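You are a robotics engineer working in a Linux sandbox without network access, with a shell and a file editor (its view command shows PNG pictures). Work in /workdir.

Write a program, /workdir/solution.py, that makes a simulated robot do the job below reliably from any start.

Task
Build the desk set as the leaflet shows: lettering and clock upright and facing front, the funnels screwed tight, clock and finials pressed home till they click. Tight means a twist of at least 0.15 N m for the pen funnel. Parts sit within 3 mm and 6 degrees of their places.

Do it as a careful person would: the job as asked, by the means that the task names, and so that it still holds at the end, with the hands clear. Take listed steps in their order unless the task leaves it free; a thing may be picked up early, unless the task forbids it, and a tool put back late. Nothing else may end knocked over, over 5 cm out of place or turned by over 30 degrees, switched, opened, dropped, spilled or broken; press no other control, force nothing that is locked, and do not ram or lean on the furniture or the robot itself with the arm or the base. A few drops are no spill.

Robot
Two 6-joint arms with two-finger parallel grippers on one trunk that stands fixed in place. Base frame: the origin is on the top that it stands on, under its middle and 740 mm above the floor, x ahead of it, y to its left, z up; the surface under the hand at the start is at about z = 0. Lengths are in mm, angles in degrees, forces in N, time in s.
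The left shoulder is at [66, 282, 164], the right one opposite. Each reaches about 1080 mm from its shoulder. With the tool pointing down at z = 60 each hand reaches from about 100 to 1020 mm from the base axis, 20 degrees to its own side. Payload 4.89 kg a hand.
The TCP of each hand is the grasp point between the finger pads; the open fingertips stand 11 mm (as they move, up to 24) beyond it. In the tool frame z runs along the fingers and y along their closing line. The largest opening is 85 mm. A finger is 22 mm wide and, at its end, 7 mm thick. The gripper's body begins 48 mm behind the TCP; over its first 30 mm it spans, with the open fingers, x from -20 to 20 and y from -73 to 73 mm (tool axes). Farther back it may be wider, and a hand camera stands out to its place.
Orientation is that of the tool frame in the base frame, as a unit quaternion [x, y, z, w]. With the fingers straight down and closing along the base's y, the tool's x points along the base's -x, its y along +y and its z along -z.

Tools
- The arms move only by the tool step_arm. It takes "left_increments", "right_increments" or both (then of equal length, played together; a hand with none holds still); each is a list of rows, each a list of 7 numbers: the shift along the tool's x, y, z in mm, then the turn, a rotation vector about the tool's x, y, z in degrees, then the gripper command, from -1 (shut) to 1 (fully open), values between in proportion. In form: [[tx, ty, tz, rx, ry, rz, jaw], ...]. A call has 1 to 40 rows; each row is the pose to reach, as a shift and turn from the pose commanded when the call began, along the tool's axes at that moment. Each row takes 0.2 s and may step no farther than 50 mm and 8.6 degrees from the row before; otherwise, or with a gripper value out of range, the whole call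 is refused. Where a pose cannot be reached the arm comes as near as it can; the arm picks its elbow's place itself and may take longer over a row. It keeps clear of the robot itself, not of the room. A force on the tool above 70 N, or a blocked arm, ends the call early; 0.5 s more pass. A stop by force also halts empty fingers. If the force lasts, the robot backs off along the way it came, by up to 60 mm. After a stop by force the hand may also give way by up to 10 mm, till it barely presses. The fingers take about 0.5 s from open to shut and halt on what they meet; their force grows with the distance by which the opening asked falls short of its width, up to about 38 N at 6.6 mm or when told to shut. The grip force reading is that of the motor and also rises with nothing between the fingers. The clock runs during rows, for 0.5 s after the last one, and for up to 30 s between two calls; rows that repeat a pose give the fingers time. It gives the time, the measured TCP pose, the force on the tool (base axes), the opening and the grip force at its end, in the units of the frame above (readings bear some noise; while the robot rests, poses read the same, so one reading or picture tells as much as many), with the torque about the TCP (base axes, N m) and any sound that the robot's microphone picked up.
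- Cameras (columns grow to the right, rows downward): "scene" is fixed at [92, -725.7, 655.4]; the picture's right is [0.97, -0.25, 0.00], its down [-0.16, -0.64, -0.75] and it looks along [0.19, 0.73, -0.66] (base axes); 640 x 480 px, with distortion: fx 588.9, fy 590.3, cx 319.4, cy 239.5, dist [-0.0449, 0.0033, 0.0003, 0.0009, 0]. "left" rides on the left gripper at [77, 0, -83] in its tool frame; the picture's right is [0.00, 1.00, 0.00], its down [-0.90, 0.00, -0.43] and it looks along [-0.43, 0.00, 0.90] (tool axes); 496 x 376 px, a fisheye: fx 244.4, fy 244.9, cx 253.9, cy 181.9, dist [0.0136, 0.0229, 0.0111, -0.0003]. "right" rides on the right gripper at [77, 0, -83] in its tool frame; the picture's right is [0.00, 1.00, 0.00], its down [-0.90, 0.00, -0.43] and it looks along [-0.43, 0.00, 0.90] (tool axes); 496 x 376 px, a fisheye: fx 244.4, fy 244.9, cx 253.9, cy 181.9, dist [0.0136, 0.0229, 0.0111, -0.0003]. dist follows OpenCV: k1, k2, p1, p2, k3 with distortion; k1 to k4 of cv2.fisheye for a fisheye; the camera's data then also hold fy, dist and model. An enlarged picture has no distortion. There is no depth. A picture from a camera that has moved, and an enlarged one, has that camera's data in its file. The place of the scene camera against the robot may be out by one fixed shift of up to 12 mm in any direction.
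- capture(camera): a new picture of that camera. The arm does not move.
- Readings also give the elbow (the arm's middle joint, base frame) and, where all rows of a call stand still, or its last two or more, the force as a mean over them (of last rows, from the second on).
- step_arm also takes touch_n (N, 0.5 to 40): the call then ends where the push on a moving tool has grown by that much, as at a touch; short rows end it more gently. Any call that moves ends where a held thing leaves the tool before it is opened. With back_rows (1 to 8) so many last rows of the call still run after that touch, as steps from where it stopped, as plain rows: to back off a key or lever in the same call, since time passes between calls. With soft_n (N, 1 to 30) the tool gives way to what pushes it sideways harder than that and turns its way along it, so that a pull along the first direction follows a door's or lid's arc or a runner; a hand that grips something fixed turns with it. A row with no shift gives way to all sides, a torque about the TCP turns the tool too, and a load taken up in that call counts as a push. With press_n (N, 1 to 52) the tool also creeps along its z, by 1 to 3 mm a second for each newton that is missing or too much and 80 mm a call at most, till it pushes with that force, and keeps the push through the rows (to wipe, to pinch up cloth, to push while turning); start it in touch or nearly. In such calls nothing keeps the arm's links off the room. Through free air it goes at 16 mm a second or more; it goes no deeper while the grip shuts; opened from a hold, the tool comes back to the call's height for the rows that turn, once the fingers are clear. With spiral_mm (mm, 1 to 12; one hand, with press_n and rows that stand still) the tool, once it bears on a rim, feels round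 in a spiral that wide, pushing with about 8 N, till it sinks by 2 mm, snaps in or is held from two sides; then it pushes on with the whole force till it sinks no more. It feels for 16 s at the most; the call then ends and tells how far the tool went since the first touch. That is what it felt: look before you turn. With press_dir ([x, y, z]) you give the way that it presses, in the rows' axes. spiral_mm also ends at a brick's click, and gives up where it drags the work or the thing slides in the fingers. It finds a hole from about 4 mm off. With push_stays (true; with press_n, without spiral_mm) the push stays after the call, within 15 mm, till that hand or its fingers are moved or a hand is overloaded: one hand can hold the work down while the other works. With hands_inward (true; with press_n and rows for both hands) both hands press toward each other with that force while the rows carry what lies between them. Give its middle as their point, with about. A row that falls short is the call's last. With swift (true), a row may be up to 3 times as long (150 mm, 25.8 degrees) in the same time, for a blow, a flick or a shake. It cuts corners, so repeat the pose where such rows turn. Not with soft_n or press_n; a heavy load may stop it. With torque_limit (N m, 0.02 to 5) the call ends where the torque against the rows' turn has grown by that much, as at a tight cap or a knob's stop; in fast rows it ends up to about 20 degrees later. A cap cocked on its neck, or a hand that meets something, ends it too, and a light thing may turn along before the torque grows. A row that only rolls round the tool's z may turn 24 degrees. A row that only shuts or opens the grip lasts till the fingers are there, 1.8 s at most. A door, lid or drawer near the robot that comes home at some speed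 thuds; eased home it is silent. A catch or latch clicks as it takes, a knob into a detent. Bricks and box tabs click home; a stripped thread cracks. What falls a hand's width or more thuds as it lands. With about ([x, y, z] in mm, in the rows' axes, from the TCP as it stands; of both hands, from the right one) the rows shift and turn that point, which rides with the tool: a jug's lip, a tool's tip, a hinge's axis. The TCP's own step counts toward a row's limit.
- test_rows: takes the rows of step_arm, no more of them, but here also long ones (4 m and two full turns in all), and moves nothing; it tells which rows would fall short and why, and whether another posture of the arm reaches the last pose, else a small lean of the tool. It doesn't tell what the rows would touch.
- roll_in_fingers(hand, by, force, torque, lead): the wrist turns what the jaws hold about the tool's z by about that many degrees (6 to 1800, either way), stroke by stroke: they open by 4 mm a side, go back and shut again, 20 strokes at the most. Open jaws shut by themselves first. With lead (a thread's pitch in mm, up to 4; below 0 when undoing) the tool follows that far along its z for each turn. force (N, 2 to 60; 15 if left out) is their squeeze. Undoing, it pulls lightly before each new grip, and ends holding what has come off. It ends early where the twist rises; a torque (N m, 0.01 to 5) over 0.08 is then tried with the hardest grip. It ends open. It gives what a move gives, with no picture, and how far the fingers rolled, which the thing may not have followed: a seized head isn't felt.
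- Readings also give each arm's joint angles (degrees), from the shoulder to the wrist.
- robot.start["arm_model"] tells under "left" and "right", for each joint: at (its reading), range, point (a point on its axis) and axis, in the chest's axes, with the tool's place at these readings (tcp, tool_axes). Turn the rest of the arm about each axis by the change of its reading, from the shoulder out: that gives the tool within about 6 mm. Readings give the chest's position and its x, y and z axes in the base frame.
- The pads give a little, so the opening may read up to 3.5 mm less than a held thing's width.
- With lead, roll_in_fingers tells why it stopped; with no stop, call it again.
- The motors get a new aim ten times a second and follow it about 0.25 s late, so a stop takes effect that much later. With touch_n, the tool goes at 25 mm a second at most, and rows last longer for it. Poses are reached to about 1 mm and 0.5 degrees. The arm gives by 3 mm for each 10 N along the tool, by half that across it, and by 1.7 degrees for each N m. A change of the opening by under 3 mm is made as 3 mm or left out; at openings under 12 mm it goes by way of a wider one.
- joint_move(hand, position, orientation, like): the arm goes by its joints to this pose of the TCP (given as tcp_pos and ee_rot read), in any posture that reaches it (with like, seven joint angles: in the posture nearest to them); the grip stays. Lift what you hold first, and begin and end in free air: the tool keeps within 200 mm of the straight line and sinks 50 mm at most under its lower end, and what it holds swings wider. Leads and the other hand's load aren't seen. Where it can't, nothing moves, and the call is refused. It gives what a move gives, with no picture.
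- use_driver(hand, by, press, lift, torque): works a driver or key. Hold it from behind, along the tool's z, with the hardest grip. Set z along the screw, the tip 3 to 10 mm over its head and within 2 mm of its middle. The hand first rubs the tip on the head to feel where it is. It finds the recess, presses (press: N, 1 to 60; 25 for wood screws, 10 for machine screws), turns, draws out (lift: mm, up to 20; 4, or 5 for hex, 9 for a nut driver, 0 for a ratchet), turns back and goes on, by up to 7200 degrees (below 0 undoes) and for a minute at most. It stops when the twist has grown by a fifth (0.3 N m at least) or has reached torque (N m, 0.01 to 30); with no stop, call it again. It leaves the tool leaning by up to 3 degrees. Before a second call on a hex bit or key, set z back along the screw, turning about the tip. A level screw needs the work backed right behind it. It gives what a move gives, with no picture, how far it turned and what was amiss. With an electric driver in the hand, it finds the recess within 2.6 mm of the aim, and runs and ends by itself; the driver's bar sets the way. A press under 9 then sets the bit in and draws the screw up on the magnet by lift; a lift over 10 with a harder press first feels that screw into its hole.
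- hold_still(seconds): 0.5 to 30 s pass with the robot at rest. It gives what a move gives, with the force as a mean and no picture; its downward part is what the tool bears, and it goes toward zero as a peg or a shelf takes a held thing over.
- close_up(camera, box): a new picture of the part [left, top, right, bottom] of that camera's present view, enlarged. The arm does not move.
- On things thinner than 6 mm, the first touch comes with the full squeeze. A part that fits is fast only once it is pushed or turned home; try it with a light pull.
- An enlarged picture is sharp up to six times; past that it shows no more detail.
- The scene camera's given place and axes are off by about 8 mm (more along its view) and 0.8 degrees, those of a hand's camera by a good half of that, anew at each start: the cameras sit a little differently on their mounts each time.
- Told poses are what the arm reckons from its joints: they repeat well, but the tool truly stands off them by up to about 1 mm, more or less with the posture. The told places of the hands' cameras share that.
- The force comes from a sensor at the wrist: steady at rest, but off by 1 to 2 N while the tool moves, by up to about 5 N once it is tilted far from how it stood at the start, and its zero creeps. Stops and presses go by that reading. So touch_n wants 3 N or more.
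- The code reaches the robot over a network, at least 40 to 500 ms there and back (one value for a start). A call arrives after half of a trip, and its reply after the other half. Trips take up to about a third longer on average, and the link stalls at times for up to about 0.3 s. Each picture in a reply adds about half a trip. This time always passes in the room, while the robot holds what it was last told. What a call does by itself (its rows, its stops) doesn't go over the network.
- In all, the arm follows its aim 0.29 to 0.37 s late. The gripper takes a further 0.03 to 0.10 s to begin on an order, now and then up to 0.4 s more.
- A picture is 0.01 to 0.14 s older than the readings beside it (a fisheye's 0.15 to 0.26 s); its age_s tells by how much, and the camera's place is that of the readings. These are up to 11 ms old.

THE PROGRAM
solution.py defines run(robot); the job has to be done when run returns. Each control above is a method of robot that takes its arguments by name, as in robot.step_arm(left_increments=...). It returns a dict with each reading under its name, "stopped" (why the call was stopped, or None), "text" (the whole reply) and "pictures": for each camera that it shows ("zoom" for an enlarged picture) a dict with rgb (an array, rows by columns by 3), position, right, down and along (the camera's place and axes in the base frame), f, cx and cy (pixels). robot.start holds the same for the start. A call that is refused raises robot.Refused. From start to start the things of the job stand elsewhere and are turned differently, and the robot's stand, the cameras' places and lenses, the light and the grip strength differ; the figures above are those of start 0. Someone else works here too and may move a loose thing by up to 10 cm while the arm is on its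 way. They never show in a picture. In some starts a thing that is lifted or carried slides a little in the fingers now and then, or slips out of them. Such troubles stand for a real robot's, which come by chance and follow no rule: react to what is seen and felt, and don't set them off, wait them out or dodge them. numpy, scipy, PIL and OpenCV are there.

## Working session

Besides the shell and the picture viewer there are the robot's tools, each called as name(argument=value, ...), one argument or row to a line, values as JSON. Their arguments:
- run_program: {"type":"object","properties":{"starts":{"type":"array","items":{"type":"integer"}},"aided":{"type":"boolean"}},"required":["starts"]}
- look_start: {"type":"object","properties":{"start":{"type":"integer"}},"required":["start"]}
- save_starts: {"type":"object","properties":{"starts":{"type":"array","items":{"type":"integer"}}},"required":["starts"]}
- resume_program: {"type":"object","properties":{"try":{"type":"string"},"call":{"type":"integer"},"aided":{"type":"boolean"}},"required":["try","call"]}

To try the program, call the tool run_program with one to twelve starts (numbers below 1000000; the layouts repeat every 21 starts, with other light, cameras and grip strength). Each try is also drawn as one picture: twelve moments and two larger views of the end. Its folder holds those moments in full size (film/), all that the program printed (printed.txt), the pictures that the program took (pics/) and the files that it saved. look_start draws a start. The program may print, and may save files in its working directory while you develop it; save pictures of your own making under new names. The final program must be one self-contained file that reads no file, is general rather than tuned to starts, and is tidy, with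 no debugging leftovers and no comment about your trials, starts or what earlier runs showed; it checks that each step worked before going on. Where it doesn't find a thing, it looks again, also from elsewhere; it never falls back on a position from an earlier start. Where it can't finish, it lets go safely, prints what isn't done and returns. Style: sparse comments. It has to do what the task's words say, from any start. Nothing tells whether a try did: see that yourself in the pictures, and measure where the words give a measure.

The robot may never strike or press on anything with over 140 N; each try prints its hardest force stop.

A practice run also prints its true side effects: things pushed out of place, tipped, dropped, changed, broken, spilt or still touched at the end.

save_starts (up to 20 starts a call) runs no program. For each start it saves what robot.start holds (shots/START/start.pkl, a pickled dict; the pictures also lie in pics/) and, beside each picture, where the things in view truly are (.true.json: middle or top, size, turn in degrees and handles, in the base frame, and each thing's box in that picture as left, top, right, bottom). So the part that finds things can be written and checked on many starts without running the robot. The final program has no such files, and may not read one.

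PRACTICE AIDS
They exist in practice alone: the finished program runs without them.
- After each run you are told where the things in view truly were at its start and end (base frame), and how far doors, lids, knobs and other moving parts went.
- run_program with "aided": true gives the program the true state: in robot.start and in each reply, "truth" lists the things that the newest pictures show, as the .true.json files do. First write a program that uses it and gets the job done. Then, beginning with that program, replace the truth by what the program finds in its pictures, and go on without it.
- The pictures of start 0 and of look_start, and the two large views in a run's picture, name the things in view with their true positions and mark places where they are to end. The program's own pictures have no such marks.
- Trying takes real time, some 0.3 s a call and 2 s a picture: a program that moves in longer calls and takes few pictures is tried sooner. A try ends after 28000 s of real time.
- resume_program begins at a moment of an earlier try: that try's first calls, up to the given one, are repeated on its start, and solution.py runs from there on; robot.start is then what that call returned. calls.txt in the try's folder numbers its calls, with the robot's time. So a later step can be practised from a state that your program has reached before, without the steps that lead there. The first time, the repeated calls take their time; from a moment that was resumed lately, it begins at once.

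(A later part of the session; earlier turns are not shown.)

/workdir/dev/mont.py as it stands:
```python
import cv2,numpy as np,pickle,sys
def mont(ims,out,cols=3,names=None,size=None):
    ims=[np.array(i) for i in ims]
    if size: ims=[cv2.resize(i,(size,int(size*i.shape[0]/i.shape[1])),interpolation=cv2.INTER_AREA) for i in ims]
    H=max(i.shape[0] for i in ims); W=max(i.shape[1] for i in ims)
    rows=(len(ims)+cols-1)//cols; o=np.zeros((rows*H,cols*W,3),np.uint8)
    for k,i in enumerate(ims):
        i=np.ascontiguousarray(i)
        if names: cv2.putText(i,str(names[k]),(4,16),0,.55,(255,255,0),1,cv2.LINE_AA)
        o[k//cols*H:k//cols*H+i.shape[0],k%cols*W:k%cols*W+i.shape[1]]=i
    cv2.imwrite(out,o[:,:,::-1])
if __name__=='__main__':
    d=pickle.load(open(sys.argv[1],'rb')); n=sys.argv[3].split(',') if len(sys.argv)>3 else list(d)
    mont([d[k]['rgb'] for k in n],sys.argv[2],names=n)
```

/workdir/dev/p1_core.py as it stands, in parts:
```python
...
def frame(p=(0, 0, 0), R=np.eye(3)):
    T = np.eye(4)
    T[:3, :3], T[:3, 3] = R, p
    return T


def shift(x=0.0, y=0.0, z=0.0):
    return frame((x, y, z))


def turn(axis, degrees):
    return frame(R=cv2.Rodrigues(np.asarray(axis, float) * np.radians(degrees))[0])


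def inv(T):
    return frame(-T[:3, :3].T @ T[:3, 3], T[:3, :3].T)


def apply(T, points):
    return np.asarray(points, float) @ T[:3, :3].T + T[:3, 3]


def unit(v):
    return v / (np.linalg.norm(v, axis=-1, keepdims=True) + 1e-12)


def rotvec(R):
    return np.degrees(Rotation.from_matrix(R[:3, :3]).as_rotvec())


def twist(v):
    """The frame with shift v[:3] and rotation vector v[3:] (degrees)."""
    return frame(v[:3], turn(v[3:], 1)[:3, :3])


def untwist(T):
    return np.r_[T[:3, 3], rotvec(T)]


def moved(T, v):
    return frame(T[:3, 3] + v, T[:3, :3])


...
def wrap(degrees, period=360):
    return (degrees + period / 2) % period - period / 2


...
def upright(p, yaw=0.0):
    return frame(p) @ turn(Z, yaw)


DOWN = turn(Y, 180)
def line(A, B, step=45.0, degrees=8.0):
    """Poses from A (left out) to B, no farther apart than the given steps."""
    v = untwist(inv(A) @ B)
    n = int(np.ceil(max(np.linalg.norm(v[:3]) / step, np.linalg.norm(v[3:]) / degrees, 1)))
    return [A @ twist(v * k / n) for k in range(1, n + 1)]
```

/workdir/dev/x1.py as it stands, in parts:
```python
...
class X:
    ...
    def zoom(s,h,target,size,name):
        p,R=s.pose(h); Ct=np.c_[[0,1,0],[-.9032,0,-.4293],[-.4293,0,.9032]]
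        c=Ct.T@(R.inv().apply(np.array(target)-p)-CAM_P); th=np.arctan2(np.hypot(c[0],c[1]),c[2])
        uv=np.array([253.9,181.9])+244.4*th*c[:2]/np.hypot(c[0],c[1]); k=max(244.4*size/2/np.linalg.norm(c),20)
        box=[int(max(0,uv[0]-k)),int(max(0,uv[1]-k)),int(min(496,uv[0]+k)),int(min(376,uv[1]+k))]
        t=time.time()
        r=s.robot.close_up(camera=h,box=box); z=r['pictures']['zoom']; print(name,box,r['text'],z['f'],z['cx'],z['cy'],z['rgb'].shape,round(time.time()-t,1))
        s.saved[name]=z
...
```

View /workdir/pics/a.png

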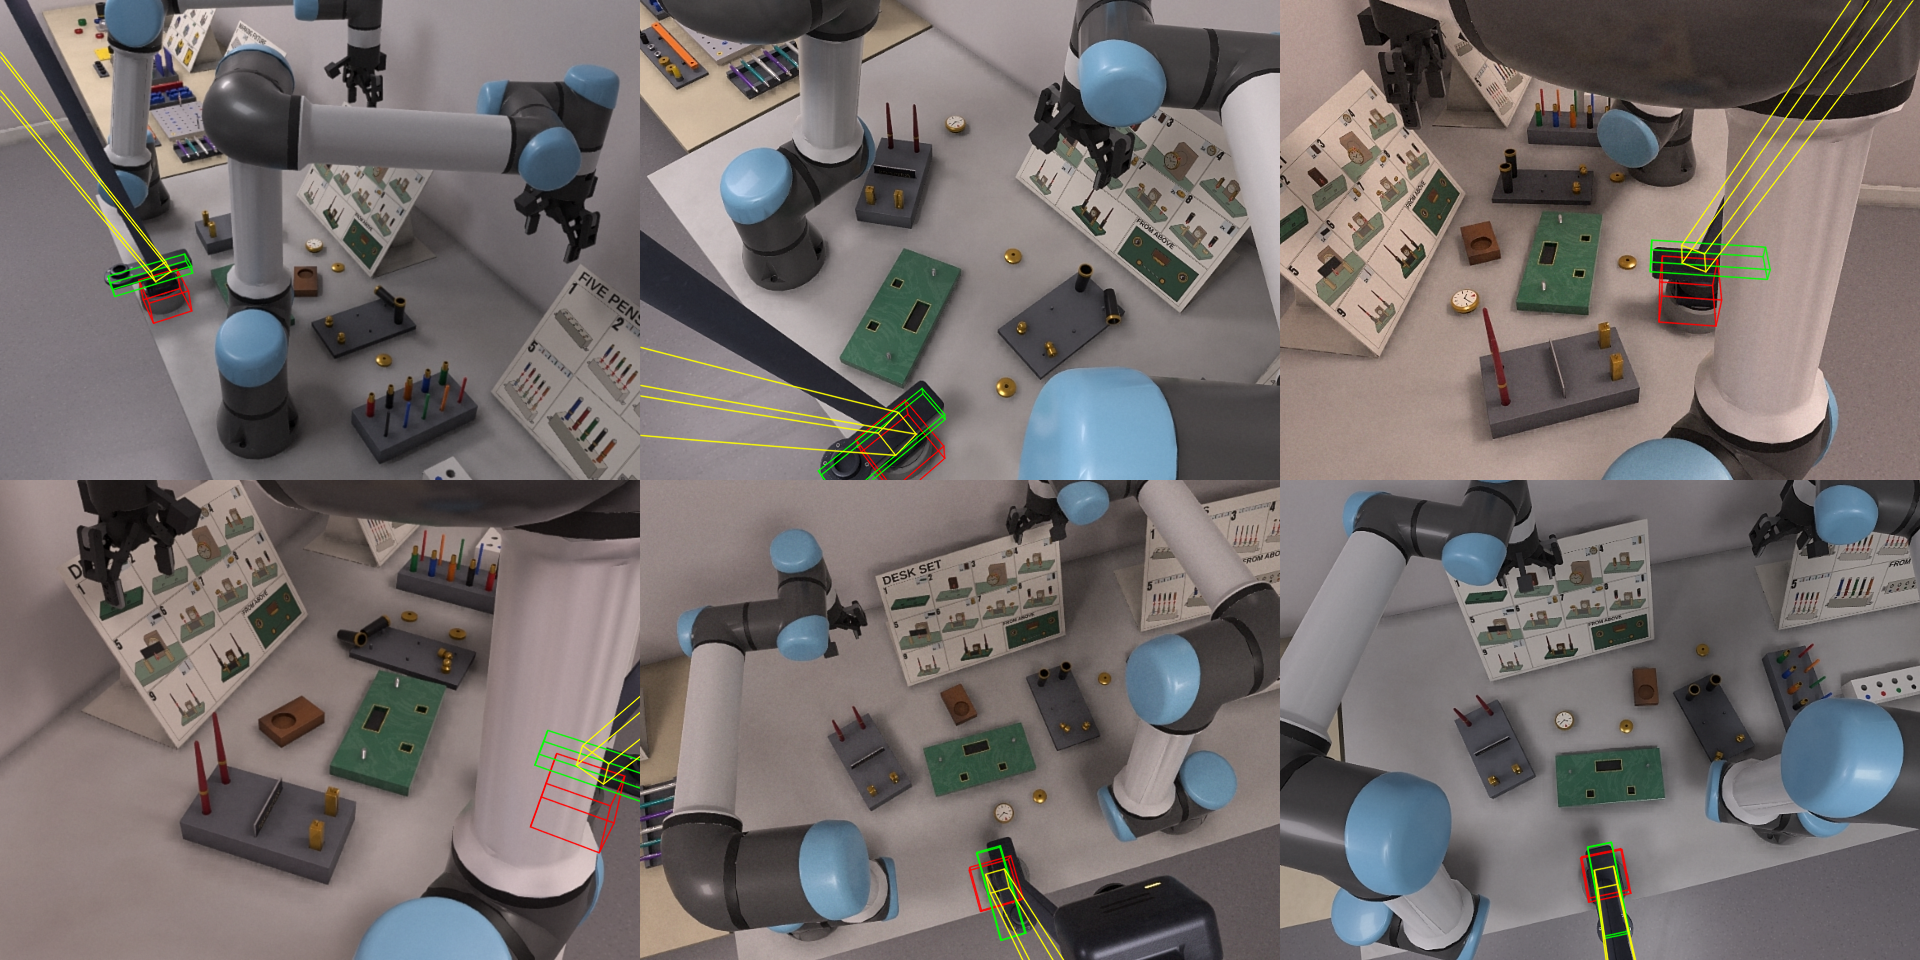

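```bash
cd /workdir
cat > dev/p2_arm.py <<'E'


# ---------------------------------------------------------------- arm model

OPEN = 85.0
JOINT_RANGE = np.array([[-165, 165], [-90, 107], [12, 161], [-61, 268], [12, 165], [-172, 172]], float)
LENS = frame((76.7, 0, -82.9), np.c_[[0, 1, 0], [-0.9027, 0, -0.4302], [-0.4302, 0, 0.9027]])
LENS[:3, :3] = Rotation.from_matrix(LENS[:3, :3]).as_matrix()


def tip(width):
    """How far the fingertips stand beyond the TCP at this opening."""
    return np.sqrt(57.15 ** 2 - (width / 2 - 5.7) ** 2) - 32.7


def beads(a, b, radius, n):
    return np.c_[np.linspace(a, b, n), np.full(n, radius)]


def finger_beads(width):
    y, t = width / 2, tip(width)
    knuckle = np.array([0, 31 + 31.5 * np.cos(np.radians(48 - 0.54 * width)), -58 - 0.26 * width])
    side = [beads((x, y + 3.6, t - 3.2), (x, y + 3.6, t - 35), 3.6, 8) for x in (-7.6, 0, 7.6)]
    side += [beads((x, y + 1.5, t - 1), (x, y + 5.5, t - 1), 1.0, 2) for x in (-9.6, 9.6)]
    side += [beads((0, y + 8, t - 17), (0, y + 10, t - 36), 7, 4)]
    for x in (-7, 7):
        side += [beads((x, y + 9, t - 45), (x, y + 25, t - 50), 8, 3),
                 beads((x, y + 25, t - 50), knuckle + (x, 0, 0), 8, 5),
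                 beads((x * 1.9, y + 8, t - 45), (x * 1.9, 13, -70), 7, 5)]
    side = np.vstack(side)
    return np.vstack([side, side * [1, -1, 1, 1]])


PALM = np.vstack([beads((0, -22, -70), (0, 22, -70), 22, 3), beads((0, -14, -95), (0, 14, -95), 31, 2),
                  beads((0, 0, -112), (0, 0, -145), 42, 3),
                  beads((80, -8, -96), (80, 8, -96), 22, 2), beads((45, 0, -125), (70, 0, -112), 20, 3)])


class Arm:
    """Kinematics of one arm; the left one is the right one's mirror image."""

    def __init__(self, foot):
        self.foot = np.array([foot[0], -abs(foot[1]), 164.0])
        self.mirror = np.array([1, -np.sign(foot[1]), 1.0])

    def chain(self, q):
        q1, q2, q3, q4, q5, q6 = np.radians(q)
        u, n = np.array([np.cos(q1), np.sin(q1), 0]), np.array([-np.sin(q1), np.cos(q1), 0])
        elbow = self.foot + 425 * (np.sin(q2) * u + np.cos(q2) * Z)
        wrist = elbow + 392 * (np.sin(q2 + q3) * u + np.cos(q2 + q3) * Z)
        pitch = q2 + q3 - q4
        a = np.cos(pitch) * u - np.sin(pitch) * Z
        z = -np.sin(q5) * (np.cos(pitch) * Z + np.sin(pitch) * u) + np.cos(q5) * n
        x = -a * np.cos(q6) - np.cross(z, a) * np.sin(q6)
        return n, elbow, wrist, a, x, z

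    def pose(self, q):
        n, _, wrist, a, x, z = self.chain(q)
        x, z = x * self.mirror, z * self.mirror
        return frame((wrist + 134 * n + 100 * a + 242 * z) * self.mirror, np.c_[x, np.cross(z, x), z])

    def joints(self, T):
        """The elbow-up joint angles for a tool pose, or None if it is out of range."""
        x, z = T[:3, 0] * self.mirror, T[:3, 2] * self.mirror
        w = T[:3, 3] * self.mirror - 242 * z - self.foot
        reach = np.hypot(w[0], w[1])
        if reach < 150:
            return None
        q1 = np.arctan2(w[1], w[0]) - np.arcsin(134 / reach)
        u, n = np.array([np.cos(q1), np.sin(q1), 0]), np.array([-np.sin(q1), np.cos(q1), 0])
        a = unit(np.cross(z, n))
        r, h = (w - 100 * a) @ u, (w - 100 * a)[2]
        bend = (r * r + h * h - 425 ** 2 - 392 ** 2) / (2 * 425 * 392)
        if abs(bend) > 1:
            return None
        q3 = np.arccos(bend)
        q2 = np.arctan2(r, h) - np.arctan2(392 * np.sin(q3), 425 + 392 * bend)
        q = np.degrees([q1, q2, q3, q2 + q3 - np.arctan2(-a[2], a @ u), np.arccos(z @ n),
                        np.arctan2(-x @ np.cross(z, a), -x @ a)])
        q[0], q[3] = wrap(q[0]), wrap(q[3] - 103) + 103
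        return q if np.all((q >= JOINT_RANGE[:, 0]) & (q <= JOINT_RANGE[:, 1])) else None

    def links(self, q):
        """Spheres round the upper arm, the forearm and the wrist."""
        n, elbow, wrist, a, _, z = self.chain(q)
        s, w = self.foot, wrist + 134 * n
        upper = np.vstack([beads(s - 160 * Z, s - 160 * Z, 77, 1), beads(s - 110 * Z, s + 10 * Z, 62, 4),
                           beads(s + 50 * n, s + 155 * n, 63, 4), beads(s + 138 * n, elbow + 138 * n, 53, 12)])
        fore = np.vstack([beads(elbow + 150 * n, elbow + 10 * n, 62, 4), beads(elbow + 7 * n, wrist + 7 * n, 44, 12)])
        hand = np.vstack([beads(wrist - 10 * n, w, 45, 5), beads(w - 25 * a, w + 100 * a, 45, 5),
                          beads(w + 100 * a - 25 * z, w + 100 * a + 90 * z, 44, 5)])
        return [b * np.r_[self.mirror, 1] for b in (upper, fore, hand)]


def carried(T, spheres):
    return np.c_[apply(T, spheres[:, :3]), spheres[:, 3]]


def gap_between(a, b):
    d = np.linalg.norm(a[:, None, :3] - b[None, :, :3], axis=2)
    return (d - a[:, 3, None] - b[None, :, 3]).min()


def block(T, low, high):
    low, high = np.array(low, float), np.array(high, float)
    return T @ frame((low + high) / 2), (high - low) / 2


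class Blocks:
    """A set of boxes to keep clear of."""

    def __init__(self, blocks):
        to_box = np.array([inv(T) for T, _ in blocks])
        self.R, self.p = to_box[:, :3, :3], to_box[:, None, :3, 3]
        self.half = np.array([h for _, h in blocks])[:, None]

    def gaps(self, spheres):
        d = np.abs(spheres[:, :3] @ self.R.transpose(0, 2, 1) + self.p) - self.half
        return (np.linalg.norm(np.maximum(d, 0), axis=2) + np.minimum(d.max(2), 0)).min(0) - spheres[:, 3]


TRUNK = [block(np.eye(4), (-50, -50, 0), (50, 50, 92)), block(np.eye(4), (-130, -28, 85), (68, 28, 114)),
         block(shift(z=100) @ turn(Y, -15), (-26, -26, 0), (26, 26, 1100))]
TABLE = block(np.eye(4), (-2000, -2000, -500), (2000, 2000, 0))


class Hand:
    """One arm's controls. It tracks the commanded pose, which is steadier than the readings."""

    def __init__(self, robot, name):
        self.robot, self.name = robot, name
        self.arm = Arm(robot.start['arm_model'][name]['point'][0])
        self.reply = robot.start
        self.T, self.doubt, self.last = self.measured(), 0.06, None
        self.lens = LENS.copy()
        self.asked = OPEN
        self.optics = robot.start['pictures'][name]

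    def read(self, what):
        return np.array(self.reply[f'{self.name}_{what}'], float)

    def measured(self):
        return frame(self.read('tcp_pos'), Rotation.from_quat(self.read('ee_rot')).as_matrix())

    @property
    def width(self):
        return float(self.read('gripper_width'))

    @property
    def q(self):
        return np.delete(self.read('joint angles'), 2)

    def blend(self):
        seen = self.measured()
        off = untwist(inv(self.T) @ seen)
        if np.linalg.norm(off[:3]) > 2.5 or np.linalg.norm(off[3:]) > 1.0:
            self.T, self.doubt = seen, 0.06
        elif self.last is None or np.abs(seen[:3, 3] - self.last).max() > 0.25:
            gain = self.doubt / (self.doubt + 0.06)
            self.T = self.T @ twist(off * np.r_[[gain] * 3, [gain / 3] * 3])
            self.doubt *= 1 - gain
        self.last = seen[:3, 3]

    def rows(self, poses, width):
        jaw = float(np.clip(width / 42.5 - 1, -1, 1))
        return [[*map(float, untwist(inv(self.T) @ P)), jaw] for P in poses]

    def play(self, poses, width=None, loaded=False, **options):
        """Runs through the poses; returns why it stopped early, or None."""
        self.asked = self.asked if width is None else width
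        poses = list(poses)
        while poses:
            start, n = self.T, 0
            while n < min(40, len(poses)) and (n == 0 or np.linalg.norm(rotvec(inv(start) @ poses[n])) < 170):
                n += 1
            batch, poses = poses[:n], poses[n:]
            self.reply = self.robot.step_arm(**{f'{self.name}_increments': self.rows(batch, self.asked)}, **options)
            self.T, self.doubt = batch[-1], self.doubt + 0.002
            if self.reply['stopped']:
                fine = [P for A, B in zip([start] + batch, batch) for P in line(A, B, 0.1, 0.3)]
                seen = self.measured()
                self.T = min(fine, key=lambda P: np.linalg.norm(P[:3, 3] - seen[:3, 3]) + 100 * np.linalg.norm(P[:3, :3] - seen[:3, :3]))
                self.doubt += 0.02
                self.blend()
                return self.reply['stopped']
            if not loaded:
                self.blend()
        return None

    def move(self, goal, width=None, step=45.0, **options):
        return self.play(line(self.T, goal, step), width, **options)

    def jaws(self, width):
        self.play([self.T] * 3, width)
        return self.width
E
cat > dev/p3_view.py <<'E'


# ---------------------------------------------------------------- pictures

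class View:
    """An enlarged, undistorted picture with the pose of the tool that took it."""

    def __init__(self, picture, hand):
        self.rgb, self.f = picture['rgb'], picture['f']
        self.centre = np.array([picture['cx'], picture['cy']])
        self.tool, self.lens, self.width, self.name = hand.T.copy(), hand.lens.copy(), hand.width, hand.name
        self.masks = {}

    @property
    def camera(self):
        return self.tool @ self.lens

    def project(self, points, camera=None):
        c = apply(inv(self.camera if camera is None else camera), points)
        return self.centre + self.f * c[..., :2] / np.maximum(c[..., 2:], 1.0)

    def rays(self, uv):
        d = (np.asarray(uv, float) - self.centre) / self.f
        return unit(np.concatenate([d, np.ones(d.shape[:-1] + (1,))], -1) @ self.camera[:3, :3].T)

    def on_level(self, uv, z):
        d, o = self.rays(uv), self.camera[:3, 3]
        return o + d * (z - o[2]) / np.minimum(d[..., 2:], -1e-3)


def snap(hand, points=None, box=None):
    """Takes a close-up that holds all the points, or the given box of the hand camera's picture."""
    optics = hand.optics
    rows, columns = optics['rgb'].shape[:2]
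    if box is None:
        c = apply(inv(hand.T @ hand.lens), points)
        angle = np.arctan2(np.hypot(c[:, 0], c[:, 1]), c[:, 2])
        angle = angle * (1 + sum(k * angle ** (2 * i + 2) for i, k in enumerate(optics['dist'])))
        uv = [optics['cx'], optics['cy']] + optics['f'] * angle[:, None] * unit(c[:, :2])
        half = min(max(np.ptp(uv, axis=0).max() / 2, 36), rows / 2 - 1)
        middle = np.clip((uv.min(0) + uv.max(0)) / 2, half, [columns - 1 - half, rows - 1 - half])
        box = np.r_[middle - half, middle + half]
    picture = hand.robot.close_up(camera=hand.name, box=[int(v) for v in box])['pictures']['zoom']
    told = Rotation.from_matrix(np.c_[picture['right'], picture['down'], picture['along']]).as_matrix()
    hand.told = frame(picture['position'], told)
    return View(picture, hand)
E
cat > dev/x3.py <<'E'

import pickle
np.set_printoptions(precision=2,suppress=True,linewidth=200)
SAVED={}
def ball(p,r): return np.array(p)+r*np.vstack([np.eye(3),-np.eye(3)])
def keep(h,name,pts=None,box=None,**extra):
    v=snap(h,pts,box); SAVED[name]=dict(rgb=v.rgb,f=v.f,centre=v.centre,tool=v.tool,told=h.told,width=v.width,name=h.name,meas=h.measured(),**extra)
    print(name,'told-lens',untwist(inv(h.T@LENS)@h.told),'meas',untwist(inv(h.T)@h.measured()),'fk',untwist(inv(h.T)@h.arm.pose(h.q)))
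def jgo(h,T,w=None):
    q0=h.arm.joints(h.T); q1=h.arm.joints(T); assert q1 is not None
    n=int(np.abs(q1-q0).max()/2)+2; P=[h.arm.pose(q0+(q1-q0)*k/n) for k in range(n+1)]
    out=[];A=h.T
    for i,B in enumerate(P[1:],1):
        if len(line(A,B))>1: A=P[i-1]; out.append(A)
    out.append(T); s=h.play(out,w)
    if s: print(s)
def run(robot):
    L,R=Hand(robot,'left'),Hand(robot,'right')
    show=upright((330,30,300),0)@DOWN
    # right camera looks along +y horizontally at the left hand
    cam=frame((330,-150,290),np.c_[[-1,0,0],[0,0,1],[0,1,0]]) 
    cam=frame((330,-190,290),np.c_[[1,0,0],[0,0,-1],[0,1,0]])
    Tr=cam@inv(LENS); print(Tr,R.arm.joints(Tr))
    jgo(R,Tr)
    def side(name,T,c,r):
        jgo(L,T); keep(R,name,ball(c,r),other=L.T.copy(),w=L.width)
    for w in (85,20):
        L.jaws(w)
        side(f'g{w}a',upright((330,100,230),0)@DOWN,(330,100,300),110)
        side(f'g{w}b',upright((330,100,230),90)@DOWN,(330,100,300),110)
    def get(name,p,yaw,w,ztip,wo,r,zc,tilt=0):
        G=upright(p,yaw)@DOWN; G[2,3]=ztip+tip(w)
        jgo(L,moved(G,Z*(260-G[2,3])),wo); L.move(moved(G,Z*25)); print(L.move(G,touch_n=8)); L.jaws(0); print(name,L.width,L.read('grasp_force'),L.read('force'))
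        L.move(moved(G,Z*(260-G[2,3]))); print(L.width,L.read('force'))
        keep(L,name+'own',ball(apply(L.T,[0,0,G[2,3]-zc]),r))
        H=upright((330,-20,290+G[2,3]-zc),0)@DOWN
        side(name+'a',H,(330,-20,290),r)
        side(name+'b',H@turn(Z,-90),(330,-20,290),r)
        jgo(L,moved(G,Z*(260-G[2,3]))); L.move(moved(G,Z*20)); print(L.move(moved(G,Z*.3),touch_n=6)); L.jaws(wo); L.move(moved(G,Z*(260-G[2,3])))
    get('clock',(386,68,0),0,45,11,60,30,9)
    get('pen',(350,237,0),-8,9,120,25,85,81)
    get('pillar',(202,260,0),-8,14,62,28,38,51)
    get('sign',(272,222,0),82,2,48,16,52,41)
    get('rosette',(448,-121,0),0,32,1.5,50,24,5)
    pickle.dump(SAVED,open('x.pkl','wb'))
E
cat > dev/build.sh <<'E'
#!/bin/bash
cd /workdir/dev; cat p[1-9]_*.py "$@" > ../solution.py; python3 -c "import ast;ast.parse(open('/workdir/solution.py').read())"
E
chmod +x dev/build.sh; dev/build.sh x3.py; python3 - <<'E'
import sys; sys.path.insert(0,'/workdir')
from solution import *
d=pickle.load(open('/workdir/shots/3/start.pkl','rb'))
class Rb: start=d
for n in ('left','right'):
    h=Hand(Rb,n); print(h.q,h.arm.joints(h.T),untwist(inv(h.T)@h.arm.pose(h.q)))
for cam in (frame((330,-190,290),np.c_[[1,0,0],[0,0,-1],[0,1,0]]),frame((330,-190,290),np.c_[[-1,0,0],[0,0,1],[0,1,0]])):
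    T=cam@inv(LENS); print(T,h.arm.joints(T))
E
```

```text
[  1.9   6.5  93.9 100.5  90.    1.8] [  1.86   6.53  93.91 100.44  90.     1.75] [-0.16 -0.31 -0.48  0.   -0.1  -0.01]
[ 10.2   1.8 101.4 103.2  90.   10.2] [ 10.2    1.86 101.33 103.19  90.    10.08] [ 0.46 -0.06  0.02 -0.    0.    0.11]
[[  0.     1.     0.   330.  ]
 [ -0.43   0.     0.9  -82.17]
 [  0.9   -0.     0.43 256.43]
 [  0.     0.     0.     1.  ]] [ -3.14  30.96 127.53 -14.95  25.66 -82.73]
[[ -0.    -1.    -0.   330.  ]
 [ -0.43   0.     0.9  -82.17]
 [ -0.9    0.    -0.43 323.57]
 [  0.     0.     0.     1.  ]] [ -3.14 -30.84 134.08  96.68  25.66 -97.27]
```

```bash
cd /workdir; python3 - <<'E'
import re
s=open('dev/x3.py').read()
s=s.replace("    cam=frame((330,-190,290),np.c_[[1,0,0],[0,0,-1],[0,1,0]])\n","    cam=frame((450,-250,330),np.c_[[-1,0,0],[0,0,1],[0,1,0]])\n")
s=s.replace("(330,100,230)","(450,80,280)").replace("(330,100,300)","(450,80,345)").replace("(330,-20,290","(450,-20,330")
open('dev/x3.py','w').write(s)
E
dev/build.sh x3.py
```

```text
(no output)
```

run_program(
  starts=[3],
  aided=true,
)

```text
start 3: the program ran to its end; ended at 138 s after 86 calls; force stops 0; side effects: none; picture: runs/006_start3/film.png
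truly, at the start (base frame, mm): marble base middle [135.0, -31.0, 20.0], turned 86.0 degrees; brass rosette middle [448.0, -121.0, 5.0], turned 38.0 degrees; desk pen middle [350.0, 237.0, 81.0], turned -98.0 degrees; slotted pillar middle [202.0, 260.0, 51.0], turned -98.0 degrees; brass rosette middle [265.0, -367.0, 5.0], turned 14.0 degrees; desk pen middle [344.0, 183.0, 81.0], turned -98.0 degrees; slotted pillar middle [194.0, 204.0, 51.0], turned 172.0 degrees; engraved sign middle [272.0, 222.0, 41.0], turned -98.0 degrees; clock case middle [271.0, 67.0, 11.0], turned 5.0 degrees; pen funnel middle [384.0, -207.0, 42.0], turned -90.0 degrees; ball finial middle [259.0, -210.0, 19.0], turned 22.0 degrees; pen funnel middle [384.0, -263.0, 42.0], turned -90.0 degrees; ball finial middle [244.0, -263.0, 25.0], turned -90.0 degrees; clock insert middle [386.0, 68.0, 9.0], turned 61.0 degrees; desk set leaflet middle [614.0, 36.0, 133.0], turned -93.0 degrees; trim board middle [314.0, -235.0, 11.0], turned -90.0 degrees
truly, at the end (base frame, mm): marble base middle [135.0, -31.0, 20.0], turned 86.0 degrees; brass rosette middle [448.0, -121.0, 5.0], turned 38.0 degrees; desk pen middle [350.0, 237.0, 81.0], turned -98.0 degrees; slotted pillar middle [202.0, 260.0, 51.0], turned -98.0 degrees; brass rosette middle [265.0, -367.0, 5.0], turned 14.0 degrees; desk pen middle [344.0, 183.0, 81.0], turned -98.0 degrees; slotted pillar middle [194.0, 204.0, 51.0], turned 172.0 degrees; engraved sign middle [272.0, 222.0, 41.0], turned -98.0 degrees; clock case middle [271.0, 67.0, 11.0], turned 5.0 degrees; pen funnel middle [384.0, -207.0, 42.0], turned -90.0 degrees; ball finial middle [259.0, -210.0, 19.0], turned 22.0 degrees; pen funnel middle [384.0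, -263.0, 42.0], turned -90.0 degrees; ball finial middle [244.0, -263.0, 25.0], turned -90.0 degrees; clock insert middle [386.0, 68.0, 9.0], turned 61.0 degrees; desk set leaflet middle [614.0, 36.0, 133.0], turned -93.0 degrees; trim board middle [314.0, -235.0, 11.0], turned -90.0 degrees
-0.27  0.07  0.09 -0.07] meas [ 0.08 -0.05  0.02  0.02  0.14 -0.09] fk [ 0.08 -0.28  0.38  0.01  0.15 -0.14]
None
clock 44.8 25.1 [-0.9 -0.6  0.7]
44.8 [-0.4  0.1  0.1]
clockown told-lens [-0.77 -0.13  0.45  0.05  0.1  -0.09] meas [-0.08 -0.08  0.16 -0.    0.   -0.11] fk [ 0.09 -0.15  0.35  0.    0.    0.01]
clocka told-lens [-1.13  0.53 -0.47  0.09  0.08 -0.07] meas [ 0.08 -0.05  0.02  0.02  0.14 -0.09] fk [ 0.08 -0.28  0.38  0.01  0.15 -0.14]
clockb told-lens [-1.13  0.53 -0.27  0.07  0.09 -0.07] meas [ 0.08 -0.05  0.02  0.02  0.14 -0.09] fk [ 0.08 -0.28  0.38  0.01  0.15 -0.14]
None
None
pen 8.0 25.1 [-0.3  0.4  1.2]
8.0 [-1.1  0.3  0. ]
penown told-lens [-0.47 -0.46  1.05 -0.16 -0.02 -0.03] meas [-0.01 -0.08  0.56  0.09 -0.22  0.02] fk [ 0.14  0.84  0.9   0.1  -0.08 -0.  ]
pena told-lens [-1.13  0.53 -0.37  0.09  0.08 -0.07] meas [ 0.08 -0.05  0.02  0.02  0.14 -0.09] fk [ 0.08 -0.28  0.38  0.01  0.15 -0.14]
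penb told-lens [-1.13  0.53 -0.27  0.07  0.09 -0.07] meas [ 0.08 -0.05  0.02  0.02  0.14 -0.09] fk [ 0.08 -0.28  0.38  0.01  0.15 -0.14]
None
None
pillar 0.0 20.1 [0.  0.  0.6]
0.0 [-0.3  0.3  0.1]
pillarown told-lens [ 0.1   0.11  0.54  0.02 -0.16 -0.19] meas [ 0.1   0.03  0.05  0.38 -0.03  0.02] fk [ 0.4   3.24 -0.03  0.32 -0.09 -0.  ]
pillara told-lens [-1.13  0.53 -0.47  0.08  0.07 -0.07] meas [ 0.08 -0.05  0.02  0.02  0.14 -0.09] fk [ 0.08 -0.28  0.38  0.01  0.15 -0.14]
pillarb told-lens [-1.13  0.53 -0.27  0.07  0.09 -0.07] meas [ 0.08 -0.05  0.02  0.02  0.14 -0.09] fk [ 0.08 -0.28  0.38  0.01  0.15 -0.14]
None
None
sign 2.0 19.1 [-0.1 -0.4  1.8]
2.0 [ 0.   0.  -0.2]
signown told-lens [-0.55 -0.42  0.38  0.11  0.18  0.15] meas [-0.05  0.16  0.31 -0.14  0.16  0.1 ] fk [-1.34 -0.    0.54 -0.21  0.16  0.09]
signa told-lens [-1.13  0.53 -0.37  0.07  0.08 -0.07] meas [ 0.08 -0.05  0.02  0.02  0.14 -0.09] fk [ 0.08 -0.28  0.38  0.01  0.15 -0.14]
signb told-lens [-1.13  0.53 -0.27  0.07  0.09 -0.07] meas [ 0.08 -0.05  0.02  0.02  0.14 -0.09] fk [ 0.08 -0.28  0.38  0.01  0.15 -0.14]
None
None
rosette 0.0 20.3 [-0.4 -0.2  0.3]
0.0 [-1.1  6.2 -3.1]
rosetteown told-lens [-0.61 -0.03  0.28 -0.12  0.08 -0.06] meas [0. 0. 0. 0. 0. 0.] fk [-0.14  7.46 -0.18 -0.06 -0.1  -0.01]
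rosettea told-lens [-0.93  0.83 -0.67  0.06  0.11 -0.06] meas [ 0.08 -0.05  0.02  0.02  0.14 -0.09] fk [ 0.08 -0.28  0.38  0.01  0.15 -0.14]
rosetteb told-lens [-0.73  0.83 -0.77  0.07  0.08 -0.04] meas [ 0.08 -0.05  0.02  0.02  0.14 -0.09] fk [ 0.08 -0.28  0.38  0.01  0.15 -0.14]
None
```

```bash
cd /workdir; D=$(ls -d runs/* | tail -1); head -22 $D/printed.txt | cut -c1-200; python3 - $D <<'E'
import sys,pickle; sys.path.insert(0,'dev')
from mont import mont
d=pickle.load(open(sys.argv[1]+'/x.pkl','rb'))
n=[k for k in d if k[0]=='g']; mont([d[k]['rgb'][::-1,::-1] for k in n],'pics/a.png',2,n)
n=['clocka','pena','pillara','pillarb','signa','signb','rosettea','clockown','signown']; mont([d[k]['rgb'][::-1,::-1] for k in n],'pics/b.png',3,n)
E
```

```text
[[  -0.     -1.     -0.    450.  ]
 [  -0.43    0.      0.9  -142.17]
 [  -0.9     0.     -0.43  363.57]
 [   0.      0.      0.      1.  ]] [ -11.2   -14.62  114.88   78.08   27.68 -114.72]
g85a told-lens [-1.13  0.53 -0.27  0.07  0.1  -0.07] meas [ 0.08 -0.05  0.02  0.02  0.14 -0.09] fk [ 0.08 -0.28  0.38  0.01  0.15 -0.14]
g85b told-lens [-1.13  0.53 -0.27  0.07  0.09 -0.07] meas [ 0.08 -0.05  0.02  0.02  0.14 -0.09] fk [ 0.08 -0.28  0.38  0.01  0.15 -0.14]
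g20a told-lens [-1.13  0.53 -0.27  0.07  0.09 -0.07] meas [ 0.08 -0.05  0.02  0.02  0.14 -0.09] fk [ 0.08 -0.28  0.38  0.01  0.15 -0.14]
g20b told-lens [-1.13  0.53 -0.27  0.07  0.09 -0.07] meas [ 0.08 -0.05  0.02  0.02  0.14 -0.09] fk [ 0.08 -0.28  0.38  0.01  0.15 -0.14]
None
clock 44.8 25.1 [-0.9 -0.6  0.7]
44.8 [-0.4  0.1  0.1]
clockown told-lens [-0.77 -0.13  0.45  0.05  0.1  -0.09] meas [-0.08 -0.08  0.16 -0.    0.   -0.11] fk [ 0.09 -0.15  0.35  0.    0.    0.01]
clocka told-lens [-1.13  0.53 -0.47  0.09  0.08 -0.07] meas [ 0.08 -0.05  0.02  0.02  0.14 -0.09] fk [ 0.08 -0.28  0.38  0.01  0.15 -0.14]
clockb told-lens [-1.13  0.53 -0.27  0.07  0.09 -0.07] meas [ 0.08 -0.05  0.02  0.02  0.14 -0.09] fk [ 0.08 -0.28  0.38  0.01  0.15 -0.14]
None
None
pen 8.0 25.1 [-0.3  0.4  1.2]
8.0 [-1.1  0.3  0. ]
penown told-lens [-0.47 -0.46  1.05 -0.16 -0.02 -0.03] meas [-0.01 -0.08  0.56  0.09 -0.22  0.02] fk [ 0.14  0.84  0.9   0.1  -0.08 -0.  ]
pena told-lens [-1.13  0.53 -0.37  0.09  0.08 -0.07] meas [ 0.08 -0.05  0.02  0.02  0.14 -0.09] fk [ 0.08 -0.28  0.38  0.01  0.15 -0.14]
penb told-lens [-1.13  0.53 -0.27  0.07  0.09 -0.07] meas [ 0.08 -0.05  0.02  0.02  0.14 -0.09] fk [ 0.08 -0.28  0.38  0.01  0.15 -0.14]
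None
```

View /workdir/pics/a.png

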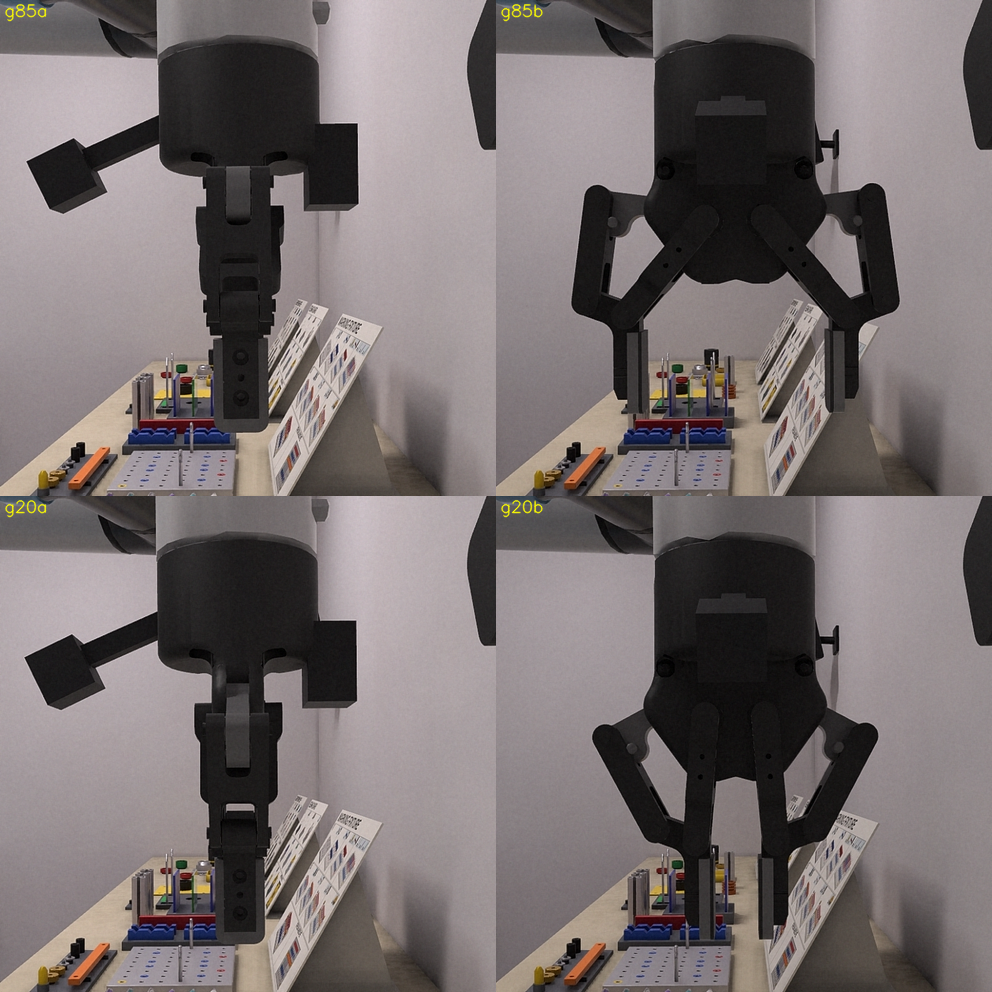

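View /workdir/pics/b.png

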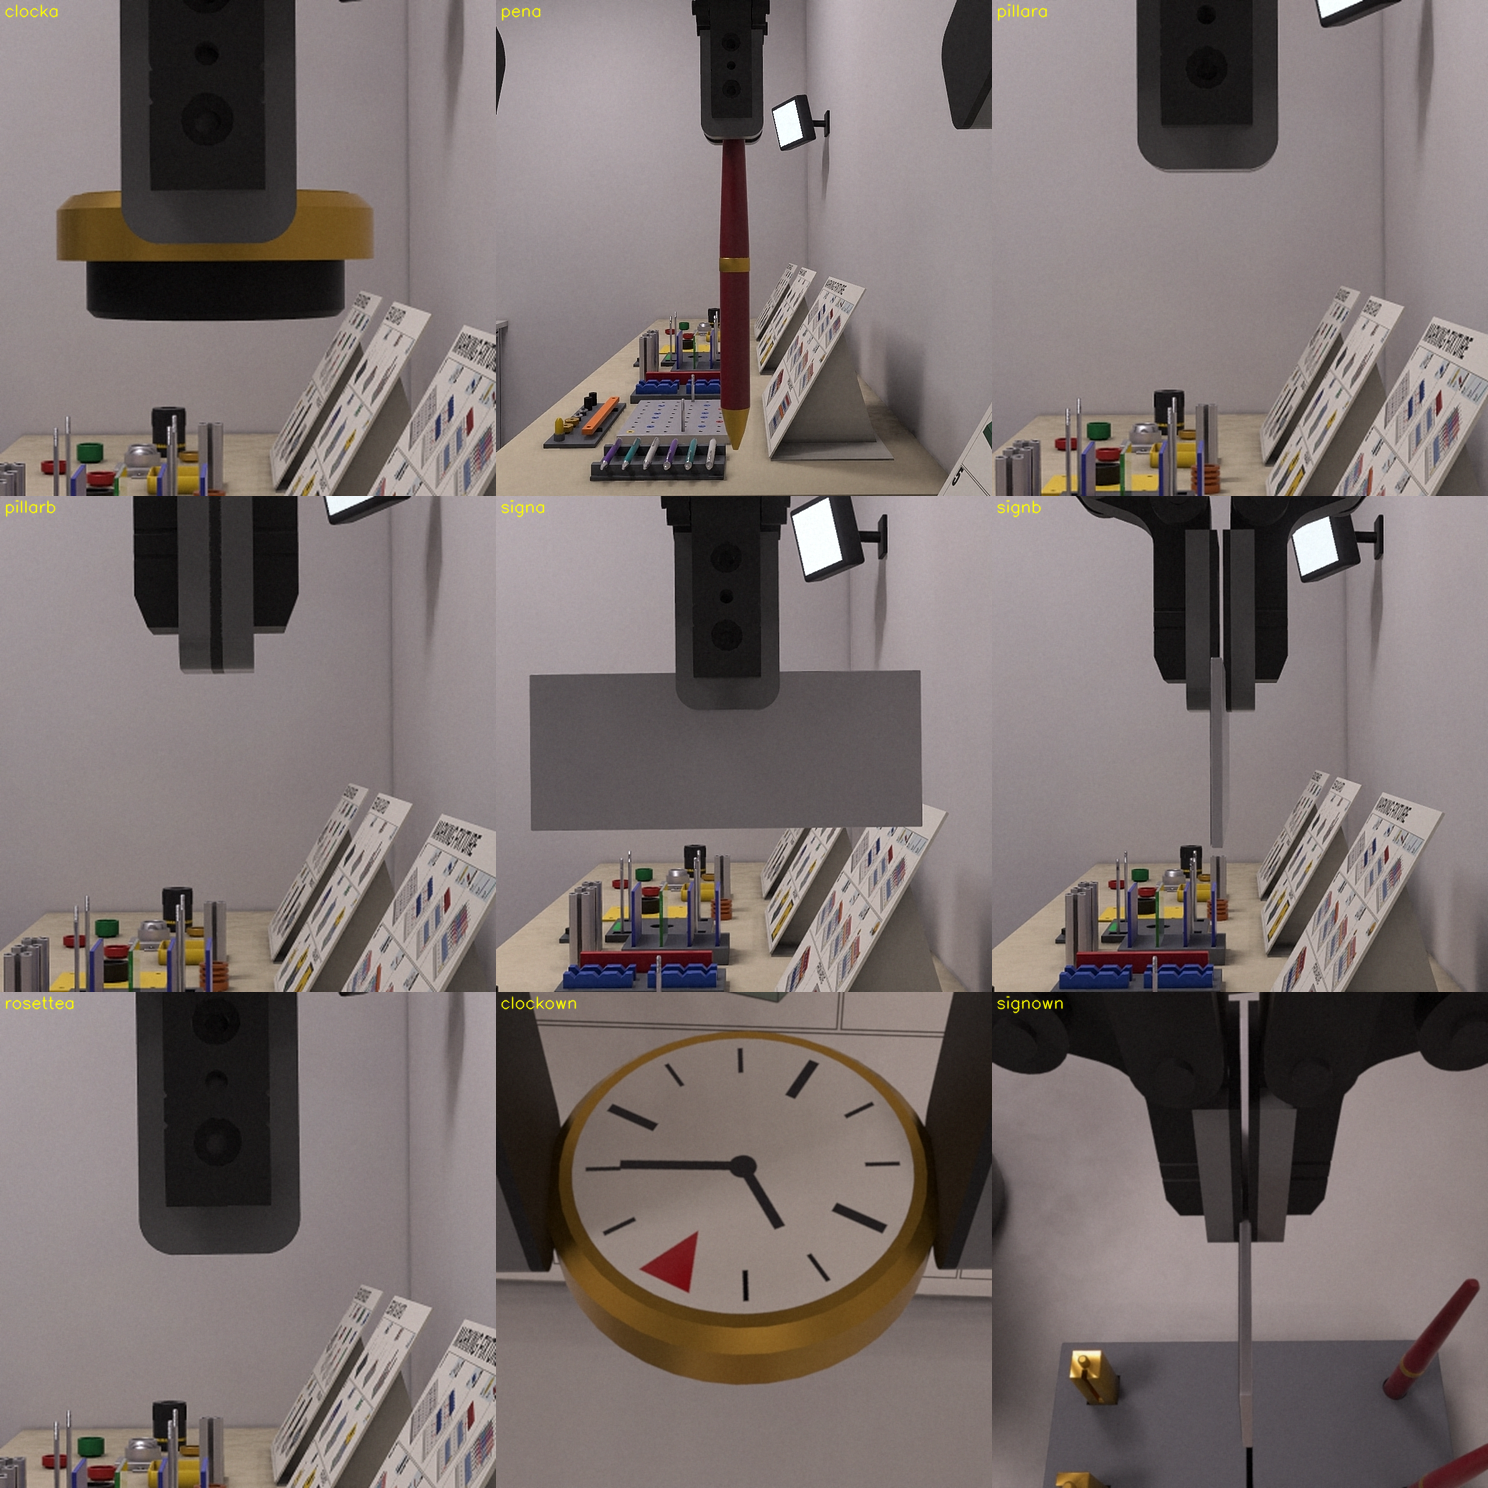

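```bash
cd /workdir; python3 - <<'E'
s=open('dev/x3.py').read()
open('dev/xlib.py','w').write(s[:s.index('def run(robot)')])
E
cat > dev/x4.py <<'E'
def run(robot):
    L,R=Hand(robot,'left'),Hand(robot,'right')
    jgo(R,upright((450,-450,300))@DOWN)
    L.blend=lambda:None
    H=upright((200,10,90),0)@DOWN
    rng=np.random.default_rng(0)
    jgo(L,moved(H,Z*150))
    for k in range(10):
        A=moved(H,np.r_[rng.uniform(0,80),rng.uniform(-50,50),rng.uniform(40,100)])@turn(Z,rng.uniform(-60,60)*(k>2))@turn(X,rng.uniform(-15,15)*(k>2))
        L.move(A); L.move(H)
        if k>6: L.play([H]*5)
        keep(L,f'k{k}',box=[260,60,340,140]); print(L.q, L.read('force'))
    print('near shoulder')
    G=upright((202,260,260),-8)@DOWN
    jgo(L,G); keep(L,'s',box=[260,60,340,140]); print(L.reply['text'])
    L.play([G]*5); keep(L,'s2',box=[260,60,340,140]); print(L.q,L.arm.joints(G))
    L.move(moved(G,Z*-150)); keep(L,'s3',box=[260,60,340,140]); print(L.reply['text'],L.reply.keys())
    pickle.dump(SAVED,open('x.pkl','wb'))
E
dev/build.sh xlib.py x4.py
```

```text
(no output)
```

run_program(
  starts=[3],
  aided=true,
)

```text
start 3: the program ran to its end; ended at 49 s after 41 calls; force stops 0; side effects: none; picture: runs/007_start3/film.png
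truly, at the start (base frame, mm): marble base middle [135.0, -31.0, 20.0], turned 86.0 degrees; brass rosette middle [448.0, -121.0, 5.0], turned 38.0 degrees; desk pen middle [350.0, 237.0, 81.0], turned -98.0 degrees; slotted pillar middle [202.0, 260.0, 51.0], turned -98.0 degrees; brass rosette middle [265.0, -367.0, 5.0], turned 14.0 degrees; desk pen middle [344.0, 183.0, 81.0], turned -98.0 degrees; slotted pillar middle [194.0, 204.0, 51.0], turned 172.0 degrees; engraved sign middle [272.0, 222.0, 41.0], turned -98.0 degrees; clock case middle [271.0, 67.0, 11.0], turned 5.0 degrees; pen funnel middle [384.0, -207.0, 42.0], turned -90.0 degrees; ball finial middle [259.0, -210.0, 19.0], turned 22.0 degrees; pen funnel middle [384.0, -263.0, 42.0], turned -90.0 degrees; ball finial middle [244.0, -263.0, 25.0], turned -90.0 degrees; clock insert middle [386.0, 68.0, 9.0], turned 61.0 degrees; desk set leaflet middle [614.0, 36.0, 133.0], turned -93.0 degrees; trim board middle [314.0, -235.0, 11.0], turned -90.0 degrees
truly, at the end (base frame, mm): marble base middle [135.0, -31.0, 20.0], turned 86.0 degrees; brass rosette middle [448.0, -121.0, 5.0], turned 38.0 degrees; desk pen middle [350.0, 237.0, 81.0], turned -98.0 degrees; slotted pillar middle [202.0, 260.0, 51.0], turned -98.0 degrees; brass rosette middle [265.0, -367.0, 5.0], turned 14.0 degrees; desk pen middle [344.0, 183.0, 81.0], turned -98.0 degrees; slotted pillar middle [194.0, 204.0, 51.0], turned 172.0 degrees; engraved sign middle [272.0, 222.0, 41.0], turned -98.0 degrees; clock case middle [271.0, 67.0, 11.0], turned 5.0 degrees; pen funnel middle [384.0, -207.0, 42.0], turned -90.0 degrees; ball finial middle [259.0, -210.0, 19.0], turned 22.0 degrees; pen funnel middle [384.0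, -263.0, 42.0], turned -90.0 degrees; ball finial middle [244.0, -263.0, 25.0], turned -90.0 degrees; clock insert middle [386.0, 68.0, 9.0], turned 61.0 degrees; desk set rack middle [272.0, 222.0, 18.0], turned -98.0 degrees; pen refill middle [399.0, -522.0, 55.0], turned -90.0 degrees
4
left_tcp_pos: [202.0, 258.9, 259.7]
left_ee_rot: [0.068, 0.998, 0.0, 0.002]
left_force: [0.0, -0.2, 0.5]
left_wrist_torque: [0.05, -0.01, -0.03]
left_gripper_width: 85.2
left_grasp_force: 0.0
left_joint angles: [10.1, -48.9, 0.0, 130.4, 81.7, 90.0, 2.2]
left_elbow: [-256.9, 468.9, 443.2]
right_tcp_pos: [449.4, -449.8, 299.8]
right_ee_rot: [-0.001, 1.0, 0.0, 0.0]
right_force: [0.2, 0.3, 0.0]
right_wrist_torque: [-0.04, 0.03, 0.0]
right_gripper_width: 85.2
right_grasp_force: 0.1
right_joint angles: [-24.4, -17.0, 0.0, 111.2, 94.2, 90.0, -24.5]
right_elbow: [-50.0, -362.0, 571.0]
left joints allow a turn about the tool's z of: [170.0, -170.0]
chest position: [-0.2, -0.1, 164.1]
chest axes: [[1.0, 0.0001, 0.0], [-0.0001, 1.0, 0.0], [0.0, 0.0, 1.0]]
s2 told-lens [-1.76 -0.33  1.17 -0.07  0.25 -0.11] meas [ 0.19 -0.83  0.4  -0.12 -0.11 -0.2 ] fk [-0.05 -1.64  0.5  -0.1  -0.1  -0.2 ]
[ 10.1 -48.9 130.4  81.6  90.1   2.3] [  9.63 -49.   130.32  81.32  90.     1.63]
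s3 told-lens [-1.89  2.89 -4.38 -0.    0.24 -0.14] meas [-0.75 -1.01 -5.9  -0.11  0.01 -0.2 ] fk [-0.74 -1.81 -5.93 -0.1  -0.   -0.2 ]
t: 49.0
left_tcp_pos: [202.6, 258.9, 115.9]
left_ee_rot: [0.068, 0.998, 0.001, 0.0]
left_force: [-0.6, 0.2, 0.8]
left_wrist_torque: [-0.02, -0.11, -0.01]
left_gripper_width: 85.2
left_grasp_force: 0.1
left_joint angles: [10.1, -47.2, 0.0, 151.2, 104.0, 90.1, 2.3]
left_elbow: [-247.9, 467.9, 453.0]
left hand out of reach, approached as far as the arm can: row 4 (row 4: the arm would meet the robot's body; short by 6.0 mm and 0.0 degrees)
right_tcp_pos: [449.3, -449.8, 299.9]
right_ee_rot: [-0.001, 1.0, 0.0, 0.0]
right_force: [0.2, 0.6, -0.1]
right_wrist_torque: [-0.09, 0.04, -0.01]
right_gripper_width: 85.2
right_grasp_force: 0.1
right_joint angles: [-24.4, -17.0, 0.0, 111.2, 94.2, 90.0, -24.5]
right_elbow: [-50.0, -361.9, 570.0]
left joints allow a turn about the tool's z of: [0.0, 0.0]
chest position: [-0.2, -0.1, 164.1]
chest axes: [[1.0, 0.0, 0.0], [0.0, 1.0, 0.0], [0.0, 0.0, 1.0]] dict_keys(['stopped', 'text', 't', 'left_tcp_pos', 'left_ee_rot', 'left_force', 'left_wrist_torque', 'left_gripper_width', 'left_grasp_force', 'left_joint angles', 'left_elbow', 'left hand out of reach, approached as far as the arm can', 'right_tcp_pos', 'right_ee_rot', 'right_force', 'right_wrist_torque', 'right_gripper_width', 'right_grasp_force', 'right_joint angles', 'right_elbow', "left joints allow a turn about the tool's z of", 'chest position', 'chest axes', 'truth', 'pictures'])
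```

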